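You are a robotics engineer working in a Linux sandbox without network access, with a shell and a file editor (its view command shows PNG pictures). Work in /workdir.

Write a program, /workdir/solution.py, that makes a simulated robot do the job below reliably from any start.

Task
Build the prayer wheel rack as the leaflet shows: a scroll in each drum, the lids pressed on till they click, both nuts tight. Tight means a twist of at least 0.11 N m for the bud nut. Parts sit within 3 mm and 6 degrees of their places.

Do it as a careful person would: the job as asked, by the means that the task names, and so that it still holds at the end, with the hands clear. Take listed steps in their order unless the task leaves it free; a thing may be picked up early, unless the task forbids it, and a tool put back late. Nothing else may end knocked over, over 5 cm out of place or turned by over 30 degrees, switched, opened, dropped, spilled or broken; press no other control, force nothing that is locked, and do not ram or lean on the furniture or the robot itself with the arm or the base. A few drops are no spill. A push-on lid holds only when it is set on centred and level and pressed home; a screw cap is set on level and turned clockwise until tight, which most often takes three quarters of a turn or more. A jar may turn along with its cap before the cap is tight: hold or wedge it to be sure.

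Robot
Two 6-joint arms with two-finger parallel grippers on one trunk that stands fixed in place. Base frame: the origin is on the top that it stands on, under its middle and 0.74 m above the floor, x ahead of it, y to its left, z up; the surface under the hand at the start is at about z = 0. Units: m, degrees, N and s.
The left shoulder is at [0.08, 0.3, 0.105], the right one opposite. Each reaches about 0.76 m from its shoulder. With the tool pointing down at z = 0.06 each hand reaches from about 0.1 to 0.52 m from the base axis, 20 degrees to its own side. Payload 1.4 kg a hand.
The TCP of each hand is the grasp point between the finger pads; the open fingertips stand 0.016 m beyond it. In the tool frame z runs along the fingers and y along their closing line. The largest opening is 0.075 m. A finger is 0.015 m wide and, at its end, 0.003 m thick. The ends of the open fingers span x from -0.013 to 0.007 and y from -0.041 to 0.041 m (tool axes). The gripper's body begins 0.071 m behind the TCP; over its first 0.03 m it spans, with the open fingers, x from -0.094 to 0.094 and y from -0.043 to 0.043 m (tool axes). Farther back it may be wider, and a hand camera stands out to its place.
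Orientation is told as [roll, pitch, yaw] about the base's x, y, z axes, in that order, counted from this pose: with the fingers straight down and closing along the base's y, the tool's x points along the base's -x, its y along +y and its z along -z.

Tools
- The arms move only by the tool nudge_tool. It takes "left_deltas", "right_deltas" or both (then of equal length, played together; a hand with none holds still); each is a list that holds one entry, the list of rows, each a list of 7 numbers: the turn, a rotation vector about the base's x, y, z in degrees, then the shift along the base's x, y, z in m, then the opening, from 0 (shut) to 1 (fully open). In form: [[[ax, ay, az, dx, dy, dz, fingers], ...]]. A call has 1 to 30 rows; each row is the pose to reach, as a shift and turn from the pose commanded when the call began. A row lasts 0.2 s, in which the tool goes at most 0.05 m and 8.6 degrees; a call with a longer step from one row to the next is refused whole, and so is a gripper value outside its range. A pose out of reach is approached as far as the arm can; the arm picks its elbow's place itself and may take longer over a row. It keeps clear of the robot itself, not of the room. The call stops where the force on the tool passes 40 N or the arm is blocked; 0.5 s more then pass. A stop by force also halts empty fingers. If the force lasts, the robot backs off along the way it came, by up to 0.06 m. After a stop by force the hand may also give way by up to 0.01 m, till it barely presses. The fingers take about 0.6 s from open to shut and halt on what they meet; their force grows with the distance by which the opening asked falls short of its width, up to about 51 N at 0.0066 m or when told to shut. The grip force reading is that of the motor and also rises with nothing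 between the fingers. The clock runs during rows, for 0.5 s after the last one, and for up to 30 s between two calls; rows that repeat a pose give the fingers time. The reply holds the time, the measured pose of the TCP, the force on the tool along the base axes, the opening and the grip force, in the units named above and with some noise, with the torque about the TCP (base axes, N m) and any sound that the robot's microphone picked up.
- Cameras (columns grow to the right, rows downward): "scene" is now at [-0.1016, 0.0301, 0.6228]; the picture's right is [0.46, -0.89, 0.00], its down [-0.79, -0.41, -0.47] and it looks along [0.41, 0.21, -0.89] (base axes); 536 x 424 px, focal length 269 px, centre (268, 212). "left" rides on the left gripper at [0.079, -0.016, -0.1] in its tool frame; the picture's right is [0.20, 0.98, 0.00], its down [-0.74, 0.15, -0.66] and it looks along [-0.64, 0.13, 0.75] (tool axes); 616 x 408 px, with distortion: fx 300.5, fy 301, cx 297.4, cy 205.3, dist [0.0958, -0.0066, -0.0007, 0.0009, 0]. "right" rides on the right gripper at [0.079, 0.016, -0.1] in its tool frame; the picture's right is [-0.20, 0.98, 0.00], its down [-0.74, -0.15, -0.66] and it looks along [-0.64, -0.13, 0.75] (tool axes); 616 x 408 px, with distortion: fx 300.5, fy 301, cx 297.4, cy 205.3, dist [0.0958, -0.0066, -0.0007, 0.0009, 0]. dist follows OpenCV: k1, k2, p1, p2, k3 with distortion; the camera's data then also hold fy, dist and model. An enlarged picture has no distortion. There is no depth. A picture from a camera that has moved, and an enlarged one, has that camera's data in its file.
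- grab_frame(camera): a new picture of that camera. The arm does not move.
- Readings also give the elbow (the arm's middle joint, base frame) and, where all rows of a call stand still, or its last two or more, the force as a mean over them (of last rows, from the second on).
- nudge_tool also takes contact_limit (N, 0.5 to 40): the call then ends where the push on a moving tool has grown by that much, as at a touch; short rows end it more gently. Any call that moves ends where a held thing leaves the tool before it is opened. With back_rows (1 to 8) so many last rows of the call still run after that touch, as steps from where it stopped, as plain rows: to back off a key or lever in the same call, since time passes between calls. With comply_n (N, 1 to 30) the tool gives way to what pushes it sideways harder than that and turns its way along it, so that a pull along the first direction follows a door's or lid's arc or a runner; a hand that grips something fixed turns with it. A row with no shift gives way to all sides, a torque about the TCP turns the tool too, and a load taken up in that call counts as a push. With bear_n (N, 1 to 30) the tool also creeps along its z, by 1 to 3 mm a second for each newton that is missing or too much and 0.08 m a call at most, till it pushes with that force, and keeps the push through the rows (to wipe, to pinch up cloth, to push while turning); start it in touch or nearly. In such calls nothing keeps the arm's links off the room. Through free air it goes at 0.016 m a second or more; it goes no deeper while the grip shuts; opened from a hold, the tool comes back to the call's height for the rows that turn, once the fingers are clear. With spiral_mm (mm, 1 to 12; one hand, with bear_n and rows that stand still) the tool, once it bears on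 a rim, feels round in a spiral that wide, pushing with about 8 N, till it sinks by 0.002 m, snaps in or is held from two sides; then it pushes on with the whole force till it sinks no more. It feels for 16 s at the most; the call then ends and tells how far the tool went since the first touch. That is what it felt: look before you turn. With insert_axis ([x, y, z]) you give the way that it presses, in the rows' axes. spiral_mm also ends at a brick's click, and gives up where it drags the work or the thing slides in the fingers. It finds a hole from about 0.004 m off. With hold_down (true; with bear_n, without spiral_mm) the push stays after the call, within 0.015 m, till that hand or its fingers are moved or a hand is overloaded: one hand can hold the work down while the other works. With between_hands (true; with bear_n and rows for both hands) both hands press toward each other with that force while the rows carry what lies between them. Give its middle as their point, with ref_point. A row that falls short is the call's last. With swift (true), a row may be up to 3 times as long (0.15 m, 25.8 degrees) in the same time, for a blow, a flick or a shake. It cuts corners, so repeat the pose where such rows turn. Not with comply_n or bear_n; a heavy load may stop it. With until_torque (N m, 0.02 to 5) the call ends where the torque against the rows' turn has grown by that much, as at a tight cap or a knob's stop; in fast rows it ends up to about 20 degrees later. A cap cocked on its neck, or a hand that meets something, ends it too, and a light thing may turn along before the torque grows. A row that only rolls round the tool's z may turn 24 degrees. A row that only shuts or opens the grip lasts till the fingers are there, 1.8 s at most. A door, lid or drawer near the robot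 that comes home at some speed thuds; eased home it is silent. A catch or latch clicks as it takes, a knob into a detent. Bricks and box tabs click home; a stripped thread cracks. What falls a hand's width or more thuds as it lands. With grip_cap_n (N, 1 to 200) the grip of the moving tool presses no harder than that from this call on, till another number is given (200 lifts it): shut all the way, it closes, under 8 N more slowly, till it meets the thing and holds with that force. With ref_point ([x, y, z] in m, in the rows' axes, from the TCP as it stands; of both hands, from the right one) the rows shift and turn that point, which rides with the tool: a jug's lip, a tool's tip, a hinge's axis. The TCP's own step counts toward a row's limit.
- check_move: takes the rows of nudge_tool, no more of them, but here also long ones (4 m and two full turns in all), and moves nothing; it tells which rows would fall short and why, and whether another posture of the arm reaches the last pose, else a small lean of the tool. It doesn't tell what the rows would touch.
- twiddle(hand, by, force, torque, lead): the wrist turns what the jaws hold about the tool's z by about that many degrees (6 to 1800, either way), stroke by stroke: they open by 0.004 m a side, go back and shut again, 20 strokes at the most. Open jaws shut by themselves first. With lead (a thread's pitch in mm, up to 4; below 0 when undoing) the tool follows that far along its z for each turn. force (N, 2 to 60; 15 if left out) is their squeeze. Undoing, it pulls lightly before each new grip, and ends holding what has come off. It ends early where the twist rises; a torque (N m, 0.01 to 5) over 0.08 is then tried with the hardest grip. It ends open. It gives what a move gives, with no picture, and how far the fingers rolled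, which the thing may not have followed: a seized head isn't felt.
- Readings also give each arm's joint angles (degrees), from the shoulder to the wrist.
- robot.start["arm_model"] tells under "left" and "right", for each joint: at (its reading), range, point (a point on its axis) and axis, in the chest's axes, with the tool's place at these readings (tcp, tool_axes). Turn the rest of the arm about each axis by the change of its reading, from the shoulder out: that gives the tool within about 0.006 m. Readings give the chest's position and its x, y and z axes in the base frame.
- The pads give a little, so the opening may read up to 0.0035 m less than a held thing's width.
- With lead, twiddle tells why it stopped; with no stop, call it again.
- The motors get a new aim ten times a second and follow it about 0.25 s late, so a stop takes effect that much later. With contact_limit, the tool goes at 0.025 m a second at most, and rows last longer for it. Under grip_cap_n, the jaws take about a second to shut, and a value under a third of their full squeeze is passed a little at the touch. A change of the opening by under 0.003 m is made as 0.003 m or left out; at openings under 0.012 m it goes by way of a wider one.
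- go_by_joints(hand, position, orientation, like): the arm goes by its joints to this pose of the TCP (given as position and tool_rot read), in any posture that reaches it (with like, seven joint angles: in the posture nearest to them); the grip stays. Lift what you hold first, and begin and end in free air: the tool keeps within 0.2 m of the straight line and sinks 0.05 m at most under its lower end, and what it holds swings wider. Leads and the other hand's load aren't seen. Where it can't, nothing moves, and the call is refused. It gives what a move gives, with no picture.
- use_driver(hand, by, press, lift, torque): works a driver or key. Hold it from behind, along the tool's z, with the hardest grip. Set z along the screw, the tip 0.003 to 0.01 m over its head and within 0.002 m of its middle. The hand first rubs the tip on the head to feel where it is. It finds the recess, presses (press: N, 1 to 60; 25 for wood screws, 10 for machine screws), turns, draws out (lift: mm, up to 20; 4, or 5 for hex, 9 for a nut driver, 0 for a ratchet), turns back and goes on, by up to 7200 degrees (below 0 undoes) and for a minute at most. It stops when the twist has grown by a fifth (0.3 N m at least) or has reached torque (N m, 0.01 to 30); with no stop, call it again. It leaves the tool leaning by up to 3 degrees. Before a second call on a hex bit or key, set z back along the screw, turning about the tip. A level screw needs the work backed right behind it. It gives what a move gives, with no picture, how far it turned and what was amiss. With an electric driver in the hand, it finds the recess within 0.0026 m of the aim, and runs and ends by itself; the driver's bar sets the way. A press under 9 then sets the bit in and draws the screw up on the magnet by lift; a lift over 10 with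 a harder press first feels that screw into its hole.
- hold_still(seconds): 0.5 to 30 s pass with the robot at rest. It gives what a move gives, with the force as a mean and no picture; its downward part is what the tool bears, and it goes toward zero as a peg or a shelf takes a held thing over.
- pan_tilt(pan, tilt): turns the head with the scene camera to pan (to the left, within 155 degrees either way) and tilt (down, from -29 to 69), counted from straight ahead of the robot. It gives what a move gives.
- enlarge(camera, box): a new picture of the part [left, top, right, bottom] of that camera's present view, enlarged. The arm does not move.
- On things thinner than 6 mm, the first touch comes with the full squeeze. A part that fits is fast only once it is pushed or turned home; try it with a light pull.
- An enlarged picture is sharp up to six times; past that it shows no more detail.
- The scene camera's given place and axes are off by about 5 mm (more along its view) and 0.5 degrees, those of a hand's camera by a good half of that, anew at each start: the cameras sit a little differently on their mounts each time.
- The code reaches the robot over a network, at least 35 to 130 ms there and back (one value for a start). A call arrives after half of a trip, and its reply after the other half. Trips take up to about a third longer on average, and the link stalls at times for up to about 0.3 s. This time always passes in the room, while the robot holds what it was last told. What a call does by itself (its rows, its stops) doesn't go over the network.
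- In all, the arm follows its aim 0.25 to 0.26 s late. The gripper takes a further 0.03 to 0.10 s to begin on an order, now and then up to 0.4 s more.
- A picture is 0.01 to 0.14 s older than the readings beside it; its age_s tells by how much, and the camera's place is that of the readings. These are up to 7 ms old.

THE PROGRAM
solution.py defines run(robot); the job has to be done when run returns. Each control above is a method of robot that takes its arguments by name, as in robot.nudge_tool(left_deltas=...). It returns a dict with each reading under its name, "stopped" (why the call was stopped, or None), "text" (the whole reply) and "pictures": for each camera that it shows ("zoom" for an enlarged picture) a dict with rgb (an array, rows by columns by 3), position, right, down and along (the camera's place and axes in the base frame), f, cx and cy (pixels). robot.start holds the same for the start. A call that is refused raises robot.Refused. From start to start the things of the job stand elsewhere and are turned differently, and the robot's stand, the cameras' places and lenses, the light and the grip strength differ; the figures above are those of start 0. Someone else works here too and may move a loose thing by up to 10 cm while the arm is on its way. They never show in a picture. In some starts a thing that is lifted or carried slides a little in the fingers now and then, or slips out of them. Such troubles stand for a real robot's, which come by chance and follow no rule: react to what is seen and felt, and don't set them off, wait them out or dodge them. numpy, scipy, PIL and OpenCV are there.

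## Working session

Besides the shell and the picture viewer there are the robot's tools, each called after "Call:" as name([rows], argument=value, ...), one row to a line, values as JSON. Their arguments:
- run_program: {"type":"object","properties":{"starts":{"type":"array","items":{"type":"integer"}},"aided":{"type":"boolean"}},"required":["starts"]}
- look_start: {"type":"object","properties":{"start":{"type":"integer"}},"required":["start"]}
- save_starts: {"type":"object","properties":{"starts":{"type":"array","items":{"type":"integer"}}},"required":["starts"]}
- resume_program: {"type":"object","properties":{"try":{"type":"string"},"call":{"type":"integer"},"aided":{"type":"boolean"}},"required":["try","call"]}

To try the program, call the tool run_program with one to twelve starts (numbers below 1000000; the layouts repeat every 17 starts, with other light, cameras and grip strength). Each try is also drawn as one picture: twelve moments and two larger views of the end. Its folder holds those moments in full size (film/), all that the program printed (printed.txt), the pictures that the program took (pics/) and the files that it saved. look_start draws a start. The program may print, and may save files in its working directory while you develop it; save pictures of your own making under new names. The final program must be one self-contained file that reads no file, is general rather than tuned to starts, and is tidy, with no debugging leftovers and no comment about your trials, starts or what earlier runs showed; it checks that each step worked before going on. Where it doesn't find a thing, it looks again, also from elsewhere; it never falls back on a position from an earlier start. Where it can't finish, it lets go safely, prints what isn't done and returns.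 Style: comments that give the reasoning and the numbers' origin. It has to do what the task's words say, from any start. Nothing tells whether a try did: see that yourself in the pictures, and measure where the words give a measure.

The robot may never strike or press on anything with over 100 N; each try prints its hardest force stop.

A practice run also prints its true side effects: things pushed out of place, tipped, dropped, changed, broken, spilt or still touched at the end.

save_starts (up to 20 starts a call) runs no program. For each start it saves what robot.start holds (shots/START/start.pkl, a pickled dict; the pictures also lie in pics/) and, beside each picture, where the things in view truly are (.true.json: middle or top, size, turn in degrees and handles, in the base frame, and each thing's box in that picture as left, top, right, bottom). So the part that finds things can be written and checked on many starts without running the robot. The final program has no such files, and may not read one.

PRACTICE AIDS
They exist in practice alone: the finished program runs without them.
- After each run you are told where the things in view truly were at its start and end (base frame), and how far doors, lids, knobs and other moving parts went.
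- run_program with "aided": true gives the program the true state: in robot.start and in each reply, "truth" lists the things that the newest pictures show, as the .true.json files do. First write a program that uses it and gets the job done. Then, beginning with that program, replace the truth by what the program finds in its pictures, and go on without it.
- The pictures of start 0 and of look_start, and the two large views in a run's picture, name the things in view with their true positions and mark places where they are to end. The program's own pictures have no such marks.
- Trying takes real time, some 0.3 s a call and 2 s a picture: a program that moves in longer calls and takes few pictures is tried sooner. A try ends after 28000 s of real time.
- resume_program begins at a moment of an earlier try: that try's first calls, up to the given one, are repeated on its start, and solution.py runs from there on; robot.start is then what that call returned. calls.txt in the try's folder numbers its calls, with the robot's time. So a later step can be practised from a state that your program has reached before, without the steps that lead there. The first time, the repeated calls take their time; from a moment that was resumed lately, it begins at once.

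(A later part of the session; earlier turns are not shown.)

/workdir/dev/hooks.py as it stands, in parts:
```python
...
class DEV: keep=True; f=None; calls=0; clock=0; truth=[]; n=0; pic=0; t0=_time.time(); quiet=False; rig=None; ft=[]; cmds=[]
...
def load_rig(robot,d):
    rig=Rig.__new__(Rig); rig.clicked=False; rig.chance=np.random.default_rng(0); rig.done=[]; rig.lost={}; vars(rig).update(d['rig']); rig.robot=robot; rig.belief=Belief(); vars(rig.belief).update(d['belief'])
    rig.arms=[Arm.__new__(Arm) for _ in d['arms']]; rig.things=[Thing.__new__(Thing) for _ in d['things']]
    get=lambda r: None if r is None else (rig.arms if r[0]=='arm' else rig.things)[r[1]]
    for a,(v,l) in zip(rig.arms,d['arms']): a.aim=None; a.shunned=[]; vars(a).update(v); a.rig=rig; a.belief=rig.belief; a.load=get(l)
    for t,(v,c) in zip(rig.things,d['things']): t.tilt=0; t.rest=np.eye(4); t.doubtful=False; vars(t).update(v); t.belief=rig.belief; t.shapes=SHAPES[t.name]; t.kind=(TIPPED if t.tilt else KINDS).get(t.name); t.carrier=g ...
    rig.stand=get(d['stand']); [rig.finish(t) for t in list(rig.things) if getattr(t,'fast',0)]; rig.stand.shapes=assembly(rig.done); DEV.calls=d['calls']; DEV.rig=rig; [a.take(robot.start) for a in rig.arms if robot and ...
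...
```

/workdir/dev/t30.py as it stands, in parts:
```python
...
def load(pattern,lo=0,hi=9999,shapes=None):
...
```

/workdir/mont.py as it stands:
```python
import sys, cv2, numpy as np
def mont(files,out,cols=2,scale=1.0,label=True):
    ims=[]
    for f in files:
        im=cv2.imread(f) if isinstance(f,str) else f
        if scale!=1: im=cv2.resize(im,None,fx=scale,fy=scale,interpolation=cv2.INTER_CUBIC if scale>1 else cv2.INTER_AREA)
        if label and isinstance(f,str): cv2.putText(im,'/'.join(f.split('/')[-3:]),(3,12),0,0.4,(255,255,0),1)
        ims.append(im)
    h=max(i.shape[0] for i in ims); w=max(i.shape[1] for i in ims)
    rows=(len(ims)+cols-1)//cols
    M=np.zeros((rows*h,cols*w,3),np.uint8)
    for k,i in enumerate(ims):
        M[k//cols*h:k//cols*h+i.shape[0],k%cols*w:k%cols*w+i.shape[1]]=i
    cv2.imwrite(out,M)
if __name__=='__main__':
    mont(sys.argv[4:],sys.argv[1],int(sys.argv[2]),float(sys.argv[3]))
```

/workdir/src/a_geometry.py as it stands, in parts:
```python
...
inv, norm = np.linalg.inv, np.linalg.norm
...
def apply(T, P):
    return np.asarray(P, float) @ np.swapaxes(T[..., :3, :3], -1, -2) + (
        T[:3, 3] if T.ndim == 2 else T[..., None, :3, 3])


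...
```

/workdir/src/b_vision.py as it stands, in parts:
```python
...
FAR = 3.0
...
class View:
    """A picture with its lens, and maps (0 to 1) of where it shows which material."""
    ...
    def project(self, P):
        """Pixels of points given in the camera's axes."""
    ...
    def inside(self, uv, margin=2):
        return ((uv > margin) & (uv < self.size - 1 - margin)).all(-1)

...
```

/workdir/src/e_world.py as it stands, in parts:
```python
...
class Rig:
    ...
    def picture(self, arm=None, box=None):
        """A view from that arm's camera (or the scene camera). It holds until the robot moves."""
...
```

```bash
cd /workdir; ls runs/026_start121/pics | grep scene.png | tr '\n' ' '; echo; ls runs/026_start121/pics | wc -l;  ls runs/026_start128/pics | grep scene.png | tr '\n' ' '; ls runs/026_start121/fits | grep jpg | tr '\n' ' ' | cut -c1-900; du -sh runs; df -h /workdir | tail -1
```

```text
000_scene.png 013_scene.png 031_scene.png 046_scene.png 063_scene.png 084_scene.png 1011_scene.png 1016_scene.png 1028_scene.png 1044_scene.png 1050_scene.png 1059_scene.png 1073_scene.png 1078_scene.png 1087_scene.png 1106_scene.png 1113_scene.png 1124_scene.png 152_scene.png 161_scene.png 169_scene.png 191_scene.png 195_scene.png 204_scene.png 253_scene.png 259_scene.png 267_scene.png 291_scene.png 295_scene.png 303_scene.png 331_scene.png 337_scene.png 346_scene.png 466_scene.png 471_scene.png 479_scene.png 575_scene.png 584_scene.png 593_scene.png 672_scene.png 676_scene.png 686_scene.png 766_scene.png 773_scene.png 783_scene.png 796_scene.png 801_scene.png 812_scene.png 933_scene.png 940_scene.png 950_scene.png 
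1136
000_scene.png 014_scene.png 041_scene.png 063_scene.png 090_scene.png 1007_scene.png 1053_scene.png 1072_scene.png 1087_scene.png 156_scene.png 171_scene.png 186_scene.png 206_scene.png 228_scene.png 244_scene.png 259_scene.png 274_scene.png 290_scene.png 308_scene.png 328_scene.png 342_scene.png 357_scene.png 372_scene.png 387_scene.png 405_scene.png 424_scene.png 437_scene.png 485_scene.png 498_scene.png 512_scene.png 589_scene.png 611_scene.png 624_scene.png 636_scene.png 648_scene.png 661_scene.png 676_scene.png 694_scene.png 708_scene.png 718_scene.png 729_scene.png 741_scene.png 761_scene.png 782_scene.png 797_scene.png 810_scene.png 821_scene.png 839_scene.png 893_scene.png 913_scene.png 929_scene.png 978_scene.png 992_scene.png 0013.jpg 0014.jpg 0015.jpg 0016.jpg 0017.jpg 0018.jpg 0019.jpg 0020.jpg 0021.jpg 0023.jpg 0024.jpg 0030.jpg 0031.jpg 0033.jpg 0034.jpg 0037.jpg 0049.jpg 0053.jpg 0057.jpg 0066.jpg 0070.jpg 0074.jpg 0084.jpg 0085.jpg 0091.jpg 0092.jpg 0095.jpg 0096.jpg 0099.jpg 0100.jpg 0103.jpg 0104.jpg 0107.jpg 0108.jpg 0111.jpg 0112.jpg 0116.jpg 0117.jpg 0137.jpg 0138.jpg 0145.jpg 0147.jpg 0158.jpg 0159.jpg 0162.jpg 0163.jpg 0165.jpg 0177.jpg 0186.jpg 0193.jpg 0194.jpg 0197.jpg 0198.jpg 0203.jpg 0204.jpg 0208.jpg 0209.jpg 0213.jpg 0214.jpg 0222.jpg 0223.jpg 0231.jpg 0237.jpg 0252.jpg 0253.jpg 0256.jpg 0257.jpg 0259.jpg 0271.jpg 0279.jpg 0288.jpg 0289.jpg 0292.jpg 0293.jpg 0295.jpg 0305.jpg 0311.jpg 0324.jpg 0325.jpg 0328.jpg 0329.jpg 0334.jpg 0335.jpg 0339.jpg 0340.jpg 0344.jpg 0345.jpg 0353.jpg 0354.jpg 0358.jpg 0359.jpg 0362.jpg 0363.jpg 0368.jpg 0369.jpg 0372.jpg 0373.jpg 0376.jpg 0377.jpg 0381.jpg 
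6.7G	runs
/dev/vda        252G  8.3G   73G  11% /
```

```bash
cd /workdir; cat >> dev/lib.py <<'E'
def load_pic(run,name):
    j=json.load(open(f'/workdir/runs/{run}/pics/{name}.json')); j['rgb']=cv2.imread(f'/workdir/runs/{run}/pics/{name}.png')[:,:,::-1].copy(); return j
def load_ck(run,n):
    import gzip; return load_rig(None,pickle.load(gzip.open(f'/workdir/runs/{run}/ck/{n}.pkl.gz')))
E
cat > /tmp/t.py <<'E'
exec(open('/workdir/dev/lib.py').read())
DEV.quiet=True
p=load_pic('026_start121','152_scene'); print({k:v for k,v in p.items() if k!='rgb'})
rig=load_ck('026_start121',154)
rig.call=lambda *a,**k: {'pictures':{'scene':p}}
v=rig.picture()
im=cv2.resize(p['rgb'][:,:,::-1],None,fx=3,fy=3,interpolation=cv2.INTER_CUBIC)
m=cv2.resize((v.robot<FAR).astype(np.uint8),None,fx=3,fy=3,interpolation=0)
cv2.drawContours(im,cv2.findContours(m,cv2.RETR_LIST,cv2.CHAIN_APPROX_NONE)[0],-1,(0,255,0),1)
for P in ([0.3167,-0.4323,0.0185],[0.1629,-0.5771,0.013]):
    uv=v.project(apply(inv(v.camera()),P)); cv2.circle(im,tuple(int(x*3) for x in uv),12,(255,0,255),1)
cv2.imwrite('/tmp/o.png',im[:900,300:1300])
E
python /tmp/t.py
```

```text
{'position': [-0.1245, -0.0612, 0.6279], 'right': [-0.8652, -0.5015, 0.0], 'down': [-0.4252, 0.7336, -0.5301], 'along': [0.2658, -0.4586, -0.848], 'f': 256.0, 'cx': 268.0, 'cy': 212.0, 'age_s': 0.021}
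```

View /tmp/o.png

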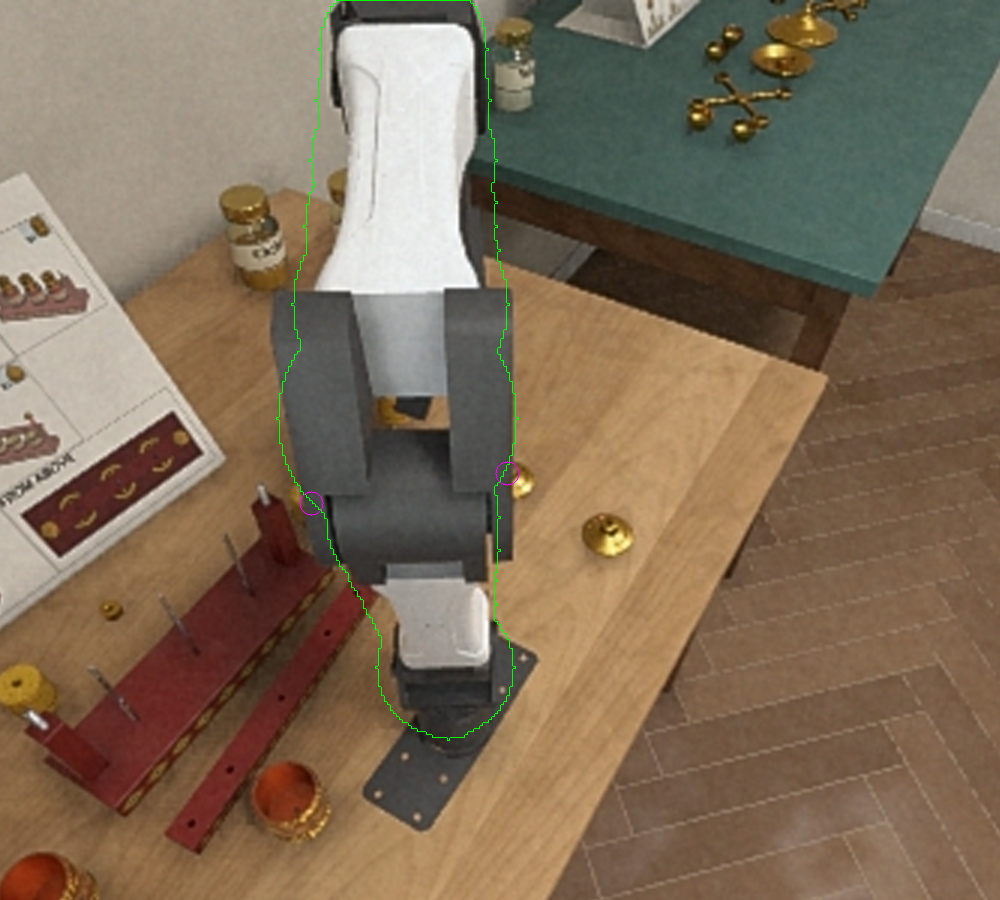

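```bash
cd /workdir; cat > /tmp/t.py <<'E'
import json,glob,os,re
for run,calls in (('026_start121',[165,200,259,295,331,365,462,499,570,696,922]),('026_start128',[118,523,1017,1121,1155])):
    L=[l.split() for l in open(f'/workdir/runs/{run}/calls.txt')]
    pics=sorted(glob.glob(f'/workdir/runs/{run}/pics/*.png'),key=lambda f:int(os.path.basename(f).split('_')[0]))
    print(run,len(pics),sum(l[3] in('grab_frame','enlarge') for l in L if len(l)>3), L[:16])
    print([os.path.basename(p) for p in pics[:24]])
E
python /tmp/t.py
```

```text
026_start121 568 565 [['1', '0.1', 's', 'grab_frame'], ['2', '0.4', 's', 'check_move'], ['3', '2.4', 's', 'nudge_tool'], ['4', '2.4', 's', 'grab_frame'], ['5', '2.7', 's', 'check_move'], ['6', '4.7', 's', 'nudge_tool'], ['7', '4.8', 's', 'check_move'], ['8', '7.8', 's', 'nudge_tool'], ['9', '7.9', 's', 'check_move'], ['10', '10.8', 's', 'nudge_tool'], ['11', '12.3', 's', 'pan_tilt'], ['12', '12.4', 's', 'grab_frame'], ['13', '12.6', 's', 'enlarge'], ['14', '13.2', 's', 'enlarge'], ['15', '13.5', 's', 'enlarge'], ['16', '14.0', 's', 'enlarge']]
['000_scene.png', '000_left.png', '000_right.png', '001_left.png', '004_right.png', '013_scene.png', '014_zoom.png', '015_zoom.png', '016_zoom.png', '017_zoom.png', '018_zoom.png', '019_zoom.png', '020_zoom.png', '021_zoom.png', '022_zoom.png', '023_zoom.png', '024_zoom.png', '026_zoom.png', '027_zoom.png', '028_zoom.png', '029_zoom.png', '031_scene.png', '032_zoom.png', '033_zoom.png']
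026_start128 883 880 [['1', '0.1', 's', 'grab_frame'], ['2', '0.5', 's', 'check_move'], ['3', '2.5', 's', 'nudge_tool'], ['4', '2.7', 's', 'grab_frame'], ['5', '3.0', 's', 'check_move'], ['6', '5.0', 's', 'nudge_tool'], ['7', '5.1', 's', 'check_move'], ['8', '7.9', 's', 'nudge_tool'], ['9', '8.0', 's', 'check_move'], ['10', '10.8', 's', 'nudge_tool'], ['11', '12.6', 's', 'pan_tilt'], ['12', '12.7', 's', 'grab_frame'], ['13', '13.3', 's', 'enlarge'], ['14', '13.6', 's', 'enlarge'], ['15', '14.1', 's', 'enlarge'], ['16', '14.6', 's', 'enlarge']]
['000_scene.png', '000_left.png', '000_right.png', '001_left.png', '004_right.png', '014_scene.png', '015_zoom.png', '016_zoom.png', '017_zoom.png', '018_zoom.png', '019_zoom.png', '020_zoom.png', '021_zoom.png', '022_zoom.png', '023_zoom.png', '024_zoom.png', '025_zoom.png', '026_zoom.png', '027_zoom.png', '028_zoom.png', '030_zoom.png', '031_zoom.png', '032_zoom.png', '033_zoom.png']
```

```bash
cd /workdir; cat >> dev/lib.py <<'E'
def pic_names(run):
    L=[l.split() for l in open(f'/workdir/runs/{run}/calls.txt')]
    pics=sorted(glob.glob(f'/workdir/runs/{run}/pics/*.png'),key=lambda f:int(os.path.basename(f).split('_')[0]))[3:]
    return dict(zip([int(l[0]) for l in L if len(l)>3 and l[3] in('grab_frame','enlarge')],[os.path.basename(p)[:-4] for p in pics]))
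def sheet(ims,cols,out='/tmp/o.png'):
    h,w=max(i.shape[0] for i in ims),max(i.shape[1] for i in ims); S=np.zeros((h*((len(ims)+cols-1)//cols),w*cols,3),np.uint8)
    for k,i in enumerate(ims): S[k//cols*h:k//cols*h+i.shape[0],k%cols*w:k%cols*w+i.shape[1]]=i
    cv2.imwrite(out,S)
E
cat > /tmp/t.py <<'E'
exec(open('/workdir/dev/lib.py').read())
ims=[]
for run,calls in (('026_start121',[165,200,259,295,331,365,462,499,570,696,922]),('026_start128',[118,523,1017,1121,1155])):
    N=pic_names(run)
    for c in calls:
        im=load_pic(run,N[c])['rgb'][:,104:512,::-1].copy(); cv2.putText(im,f'{c} {N[c]}',(5,20),0,0.7,(255,255,0),2); ims.append(im)
sheet(ims,4)
E
python /tmp/t.py
```

```text
(no output)
```

View /tmp/o.png

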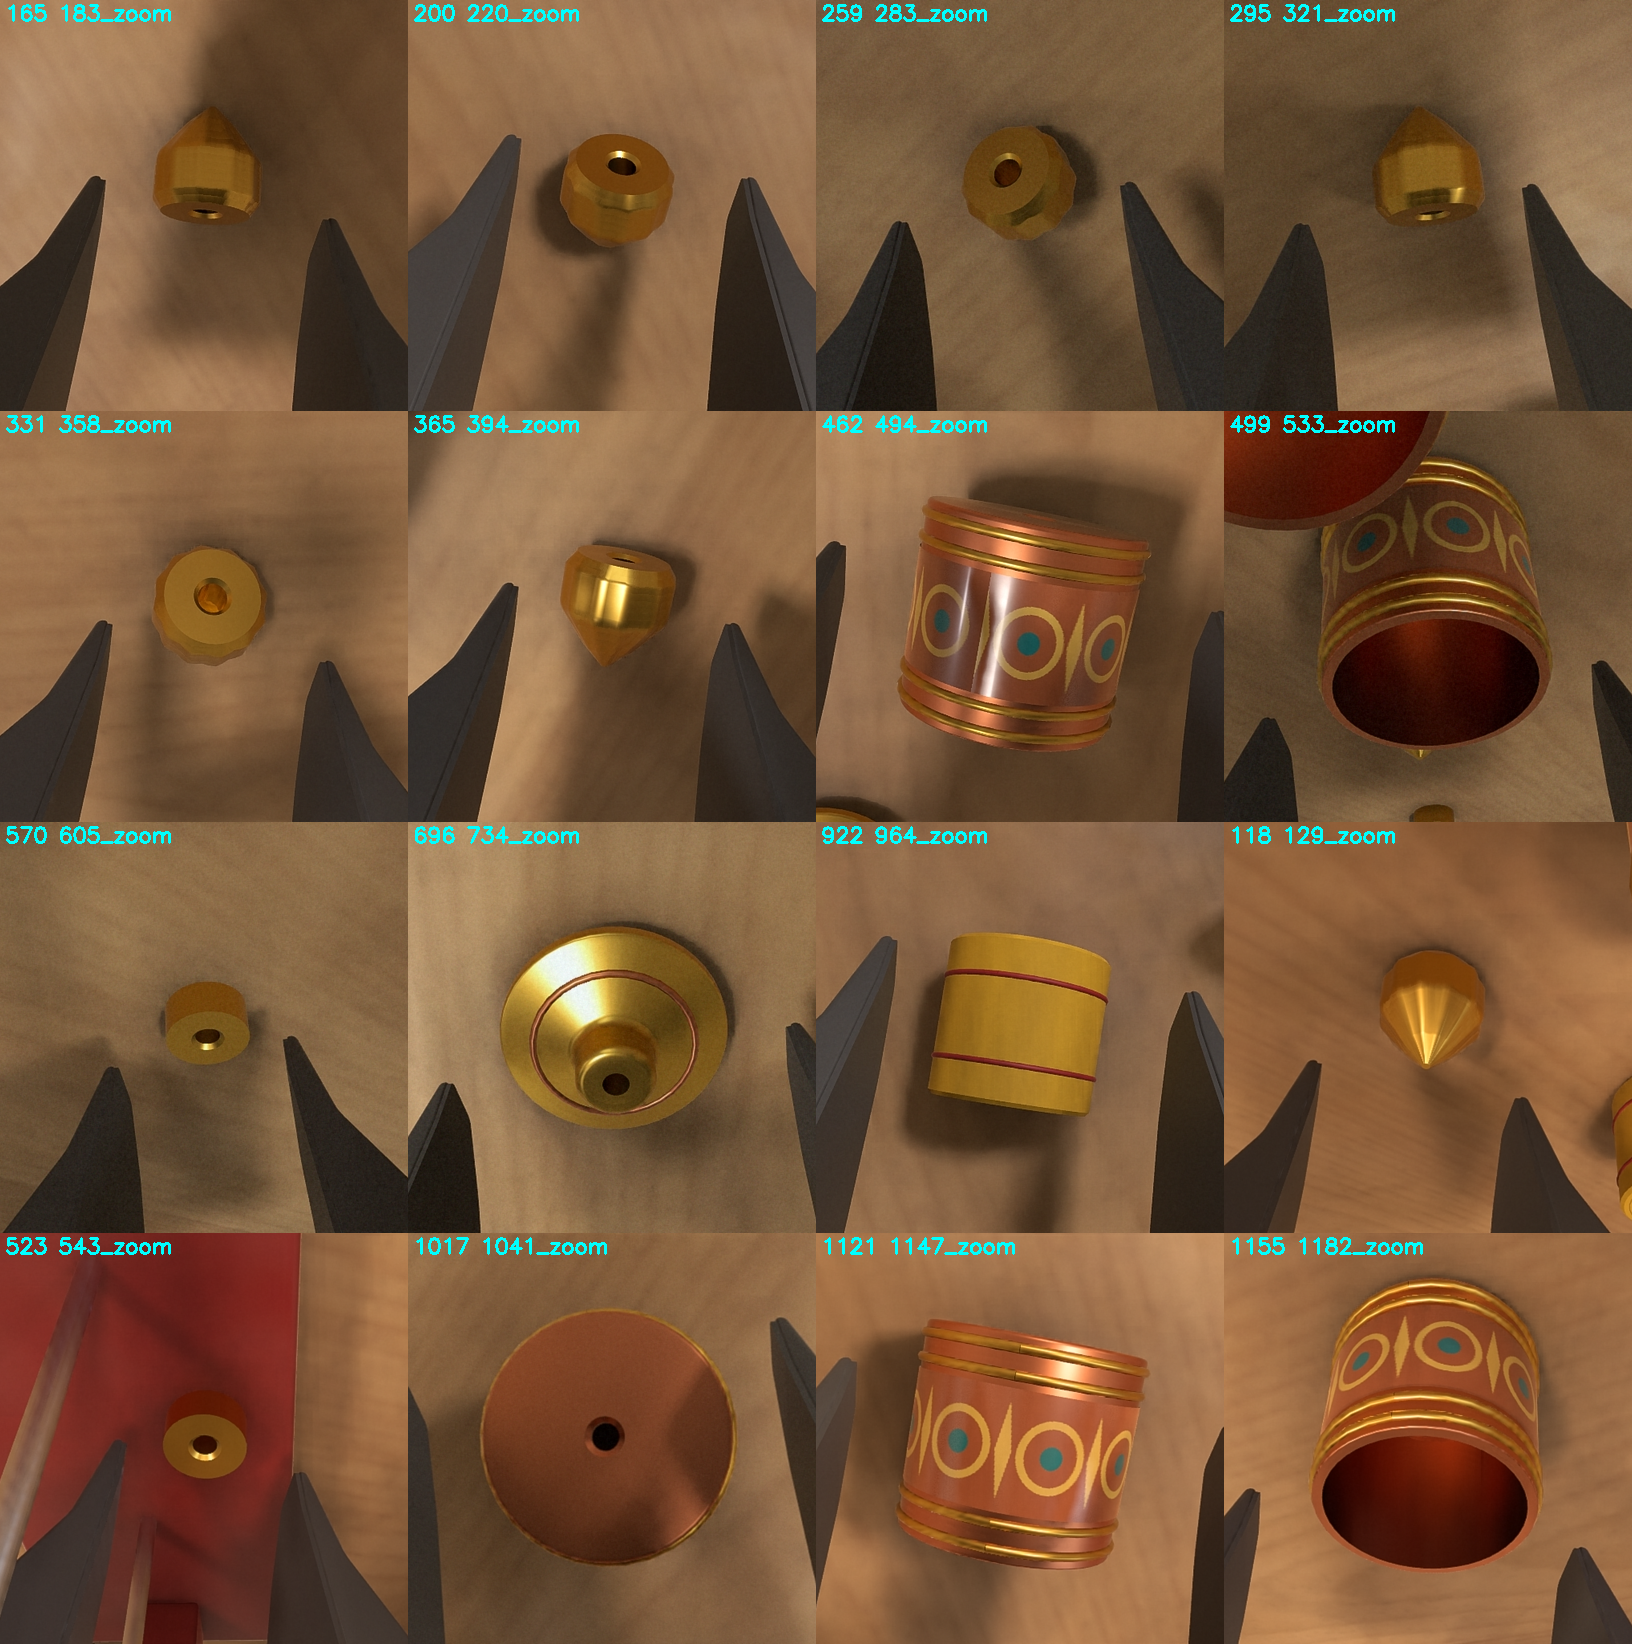

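```bash
cd /workdir; cat > /tmp/t.py <<'E'
exec(open('/workdir/dev/lib.py').read())
ims=[]
for run,P,lo,hi,mx in (('026_start121',[0.417,0.061,0.054],532,720,6),('026_start128',[0.512,0.12,0.024],556,1000,3),('026_start121',[0.4103,0.1248,0.013],716,900,5),('026_start121',[0.1744,0.1911,0.013],680,760,3),('026_start128',[0.33,-0.085,0.035],945,1020,3)):
    N=pic_names(run); found=[]
    for c in sorted(N):
        if lo<=c<=hi:
            p=load_pic(run,N[c]); v=View(p); q=apply(inv(v.told),P); uv=v.project(q)
            if q[2]>0.05 and v.inside(uv,40): found.append((v.f[0]/q[2],c,uv,p))
    for sc,c,uv,p in sorted(found,key=lambda f:-f[0])[:mx]:
        h=int(0.07*sc); M=np.array([[160/h,0,160-uv[0]*160/h],[0,160/h,160-uv[1]*160/h]])
        im=cv2.warpAffine(p['rgb'][:,:,::-1].copy(),M,(320,320),flags=cv2.INTER_CUBIC); cv2.putText(im,f'{run[-3:]} {c} {N[c]}',(5,20),0,0.6,(255,255,0),2); ims.append(im)
sheet(ims,5)
E
python /tmp/t.py
```

```text
(no output)
```

View /tmp/o.png

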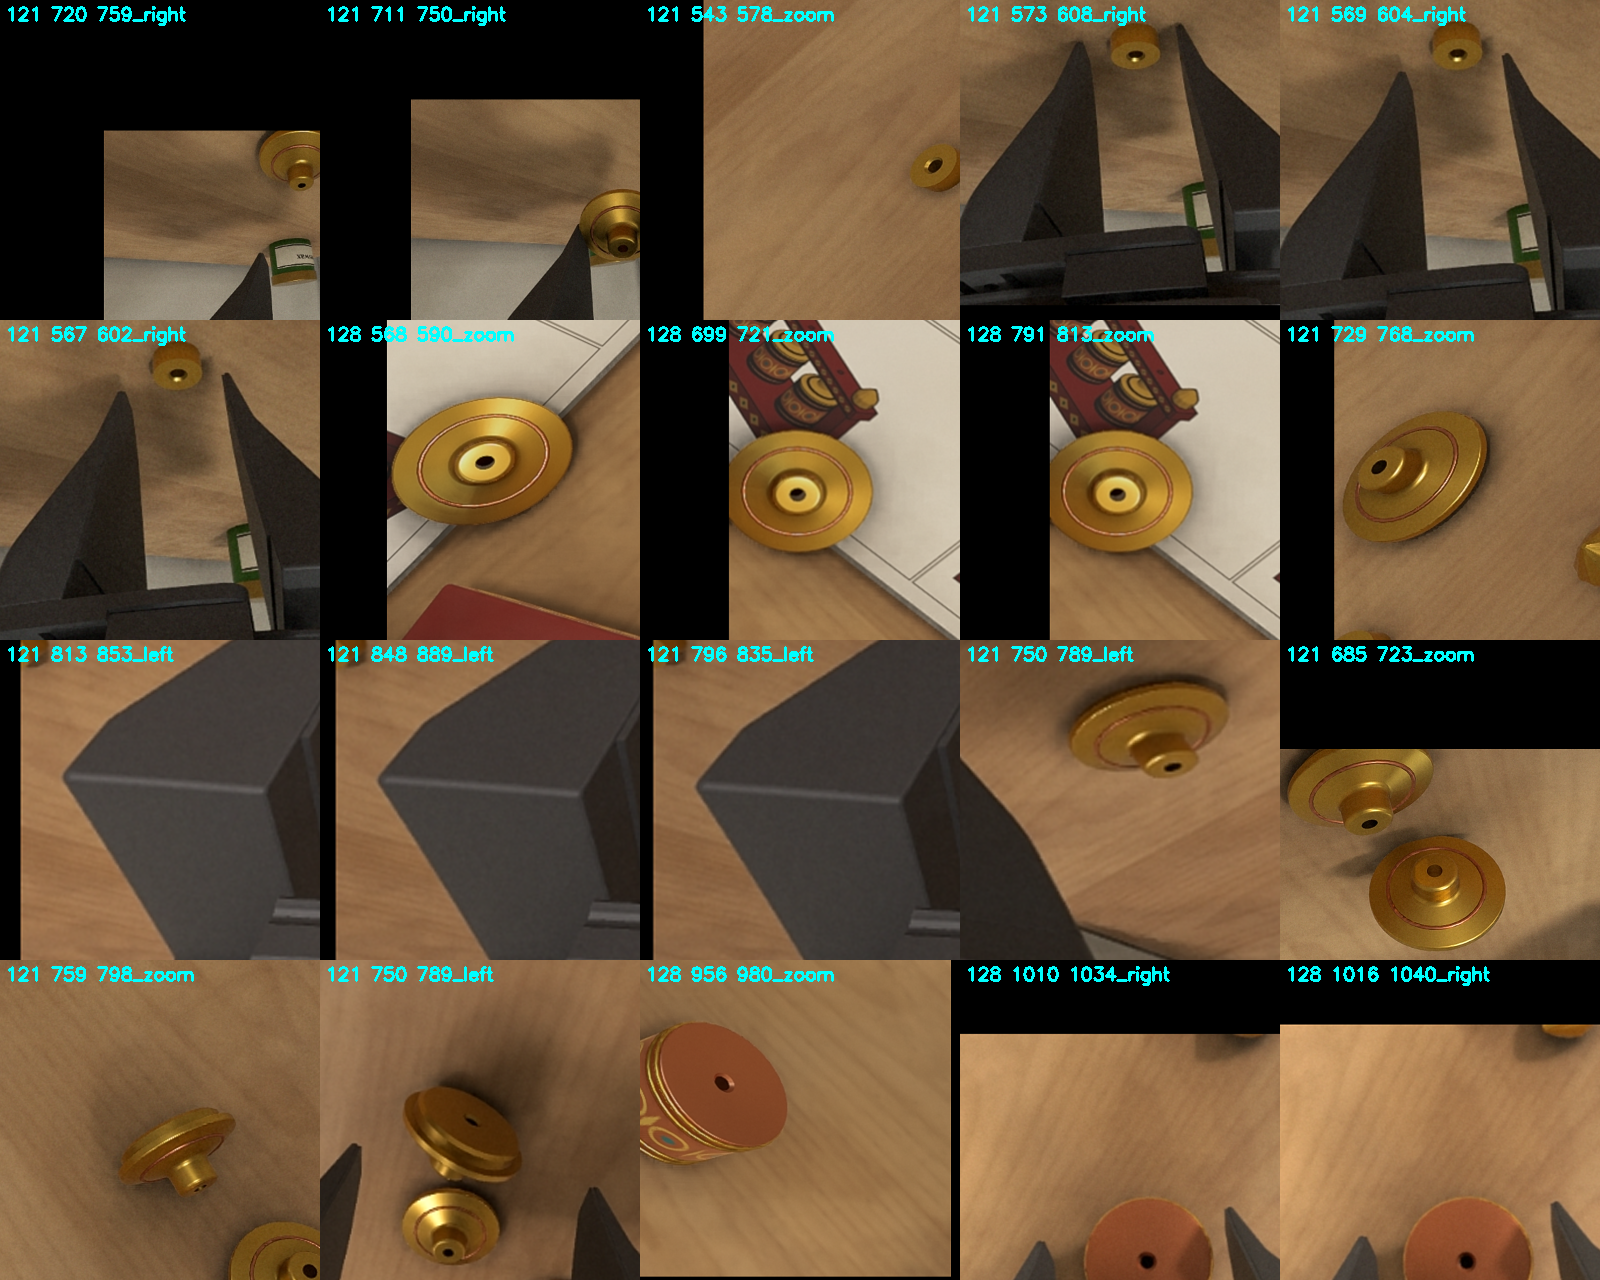

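```bash
cd /workdir; grep -l "thud\|left the tool\|leaves the tool\|slipped" runs/0*/log.txt; for r in 025_start127 025_start131; do echo == $r; grep -nE "thud|SETBACK|grip |held|PLAN" runs/$r/log.txt | grep -B3 -A2 -E "thud|left the|slip" | cut -c1-330; done
```

```text
runs/025_start127/log.txt
runs/025_start131/log.txt
runs/026_start128/log.txt
== 025_start127
235: 164  132.9 PLAN bush [ 0.5058 -0.4155 -0.    ] 76 right grasp 6 facing -12 lean 0 cost 1.62 take 0.23 give 0.99 None None
252: 182  146.3 grip bush 0.0179
256: 186  148.9 held bush [ 0.54  0.07 -0.    1.31  0.08  1.78]
259: 189  152.5 TEXT nudge_tool right joints allow a turn about the tool's z of: [130.0, -100.0] | heard: thud | stopped in row 6 (right hand): the held thing left the tool; the commanded pose is now the measured one
260: 189  152.5 SETBACK the right arm stopped: stopped in row 6 (right hand): the held thing left the tool; the commanded pose is now the measured one 
271: 205  164.2 PLAN bush [ 0.4865 -0.4106 -0.    ] 76 right grasp 5 facing -12 lean 0 cost 2.05 take 0.23 give 1.80 None None
284: 219  176.5 grip bush 0.0191
--
707: 624  572.5 SETBACK the drum isn't seen in the fingers 
721: 645  593.7 SETBACK the drum isn't seen in the fingers 
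736: 664  614.8 SETBACK the drum isn't seen in the fingers 
751: 680  637.3 TEXT nudge_tool right joints allow a turn about the tool's z of: [130.0, -130.0] | heard: thud | stopped in row 13 (right hand): the held thing left the tool; the commanded pose is now the measured one
== 025_start131
829: 739  536.2 held rail [ 0.14 -0.05 -0.16  0.76  0.17 -0.17]
858: 758  550.1 PLAN nut [0.294  0.6316 0.    ] -128 left grasp 5 facing 60 lean 0 cost 1.60 take 0.21 give 1.18 None None
879: 780  565.9 grip nut 0.0246
880: 782  568.6 TEXT nudge_tool left joints allow a turn about the tool's z of: [120.0, -120.0] | stopped in row 6 (left hand): the held thing left the tool; the commanded pose is now the measured one
881: 782  568.6 SETBACK the left arm stopped: stopped in row 6 (left hand): the held thing left the tool; the commanded pose is now the measured one 
941: 932  666.8 PLAN nut [ 0.319  -0.0164  0.    ] -128 left grasp 5 facing -48 lean 0 cost 1.60 take 0.21 give 1.18 None None
954: 946  678.7 grip nut 0.0251
--
2122:2118 1434.1 grip nut 0.026
2128:2122 1436.0 held nut [-0.18 -0.6   0.02  0.28  1.01  2.09]
2129:2122 1436.0 SETBACK the nut can't be put on as it is held 
2134:2128 1442.2 TEXT nudge_tool left joints allow a turn about the tool's z of: [130.0, -120.0] | heard: thud | stopped in row 7 (left hand): the held thing left the tool; the commanded pose is now the measured one
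2135:2128 1442.2 SETBACK the left arm stopped: stopped in row 7 (left hand): the held thing left the tool; the commanded pose is now the measured one 
2191:2271 1536.2 SETBACK no nut is to be found 
2243:2412 1618.1 SETBACK no nut is to be found 
```

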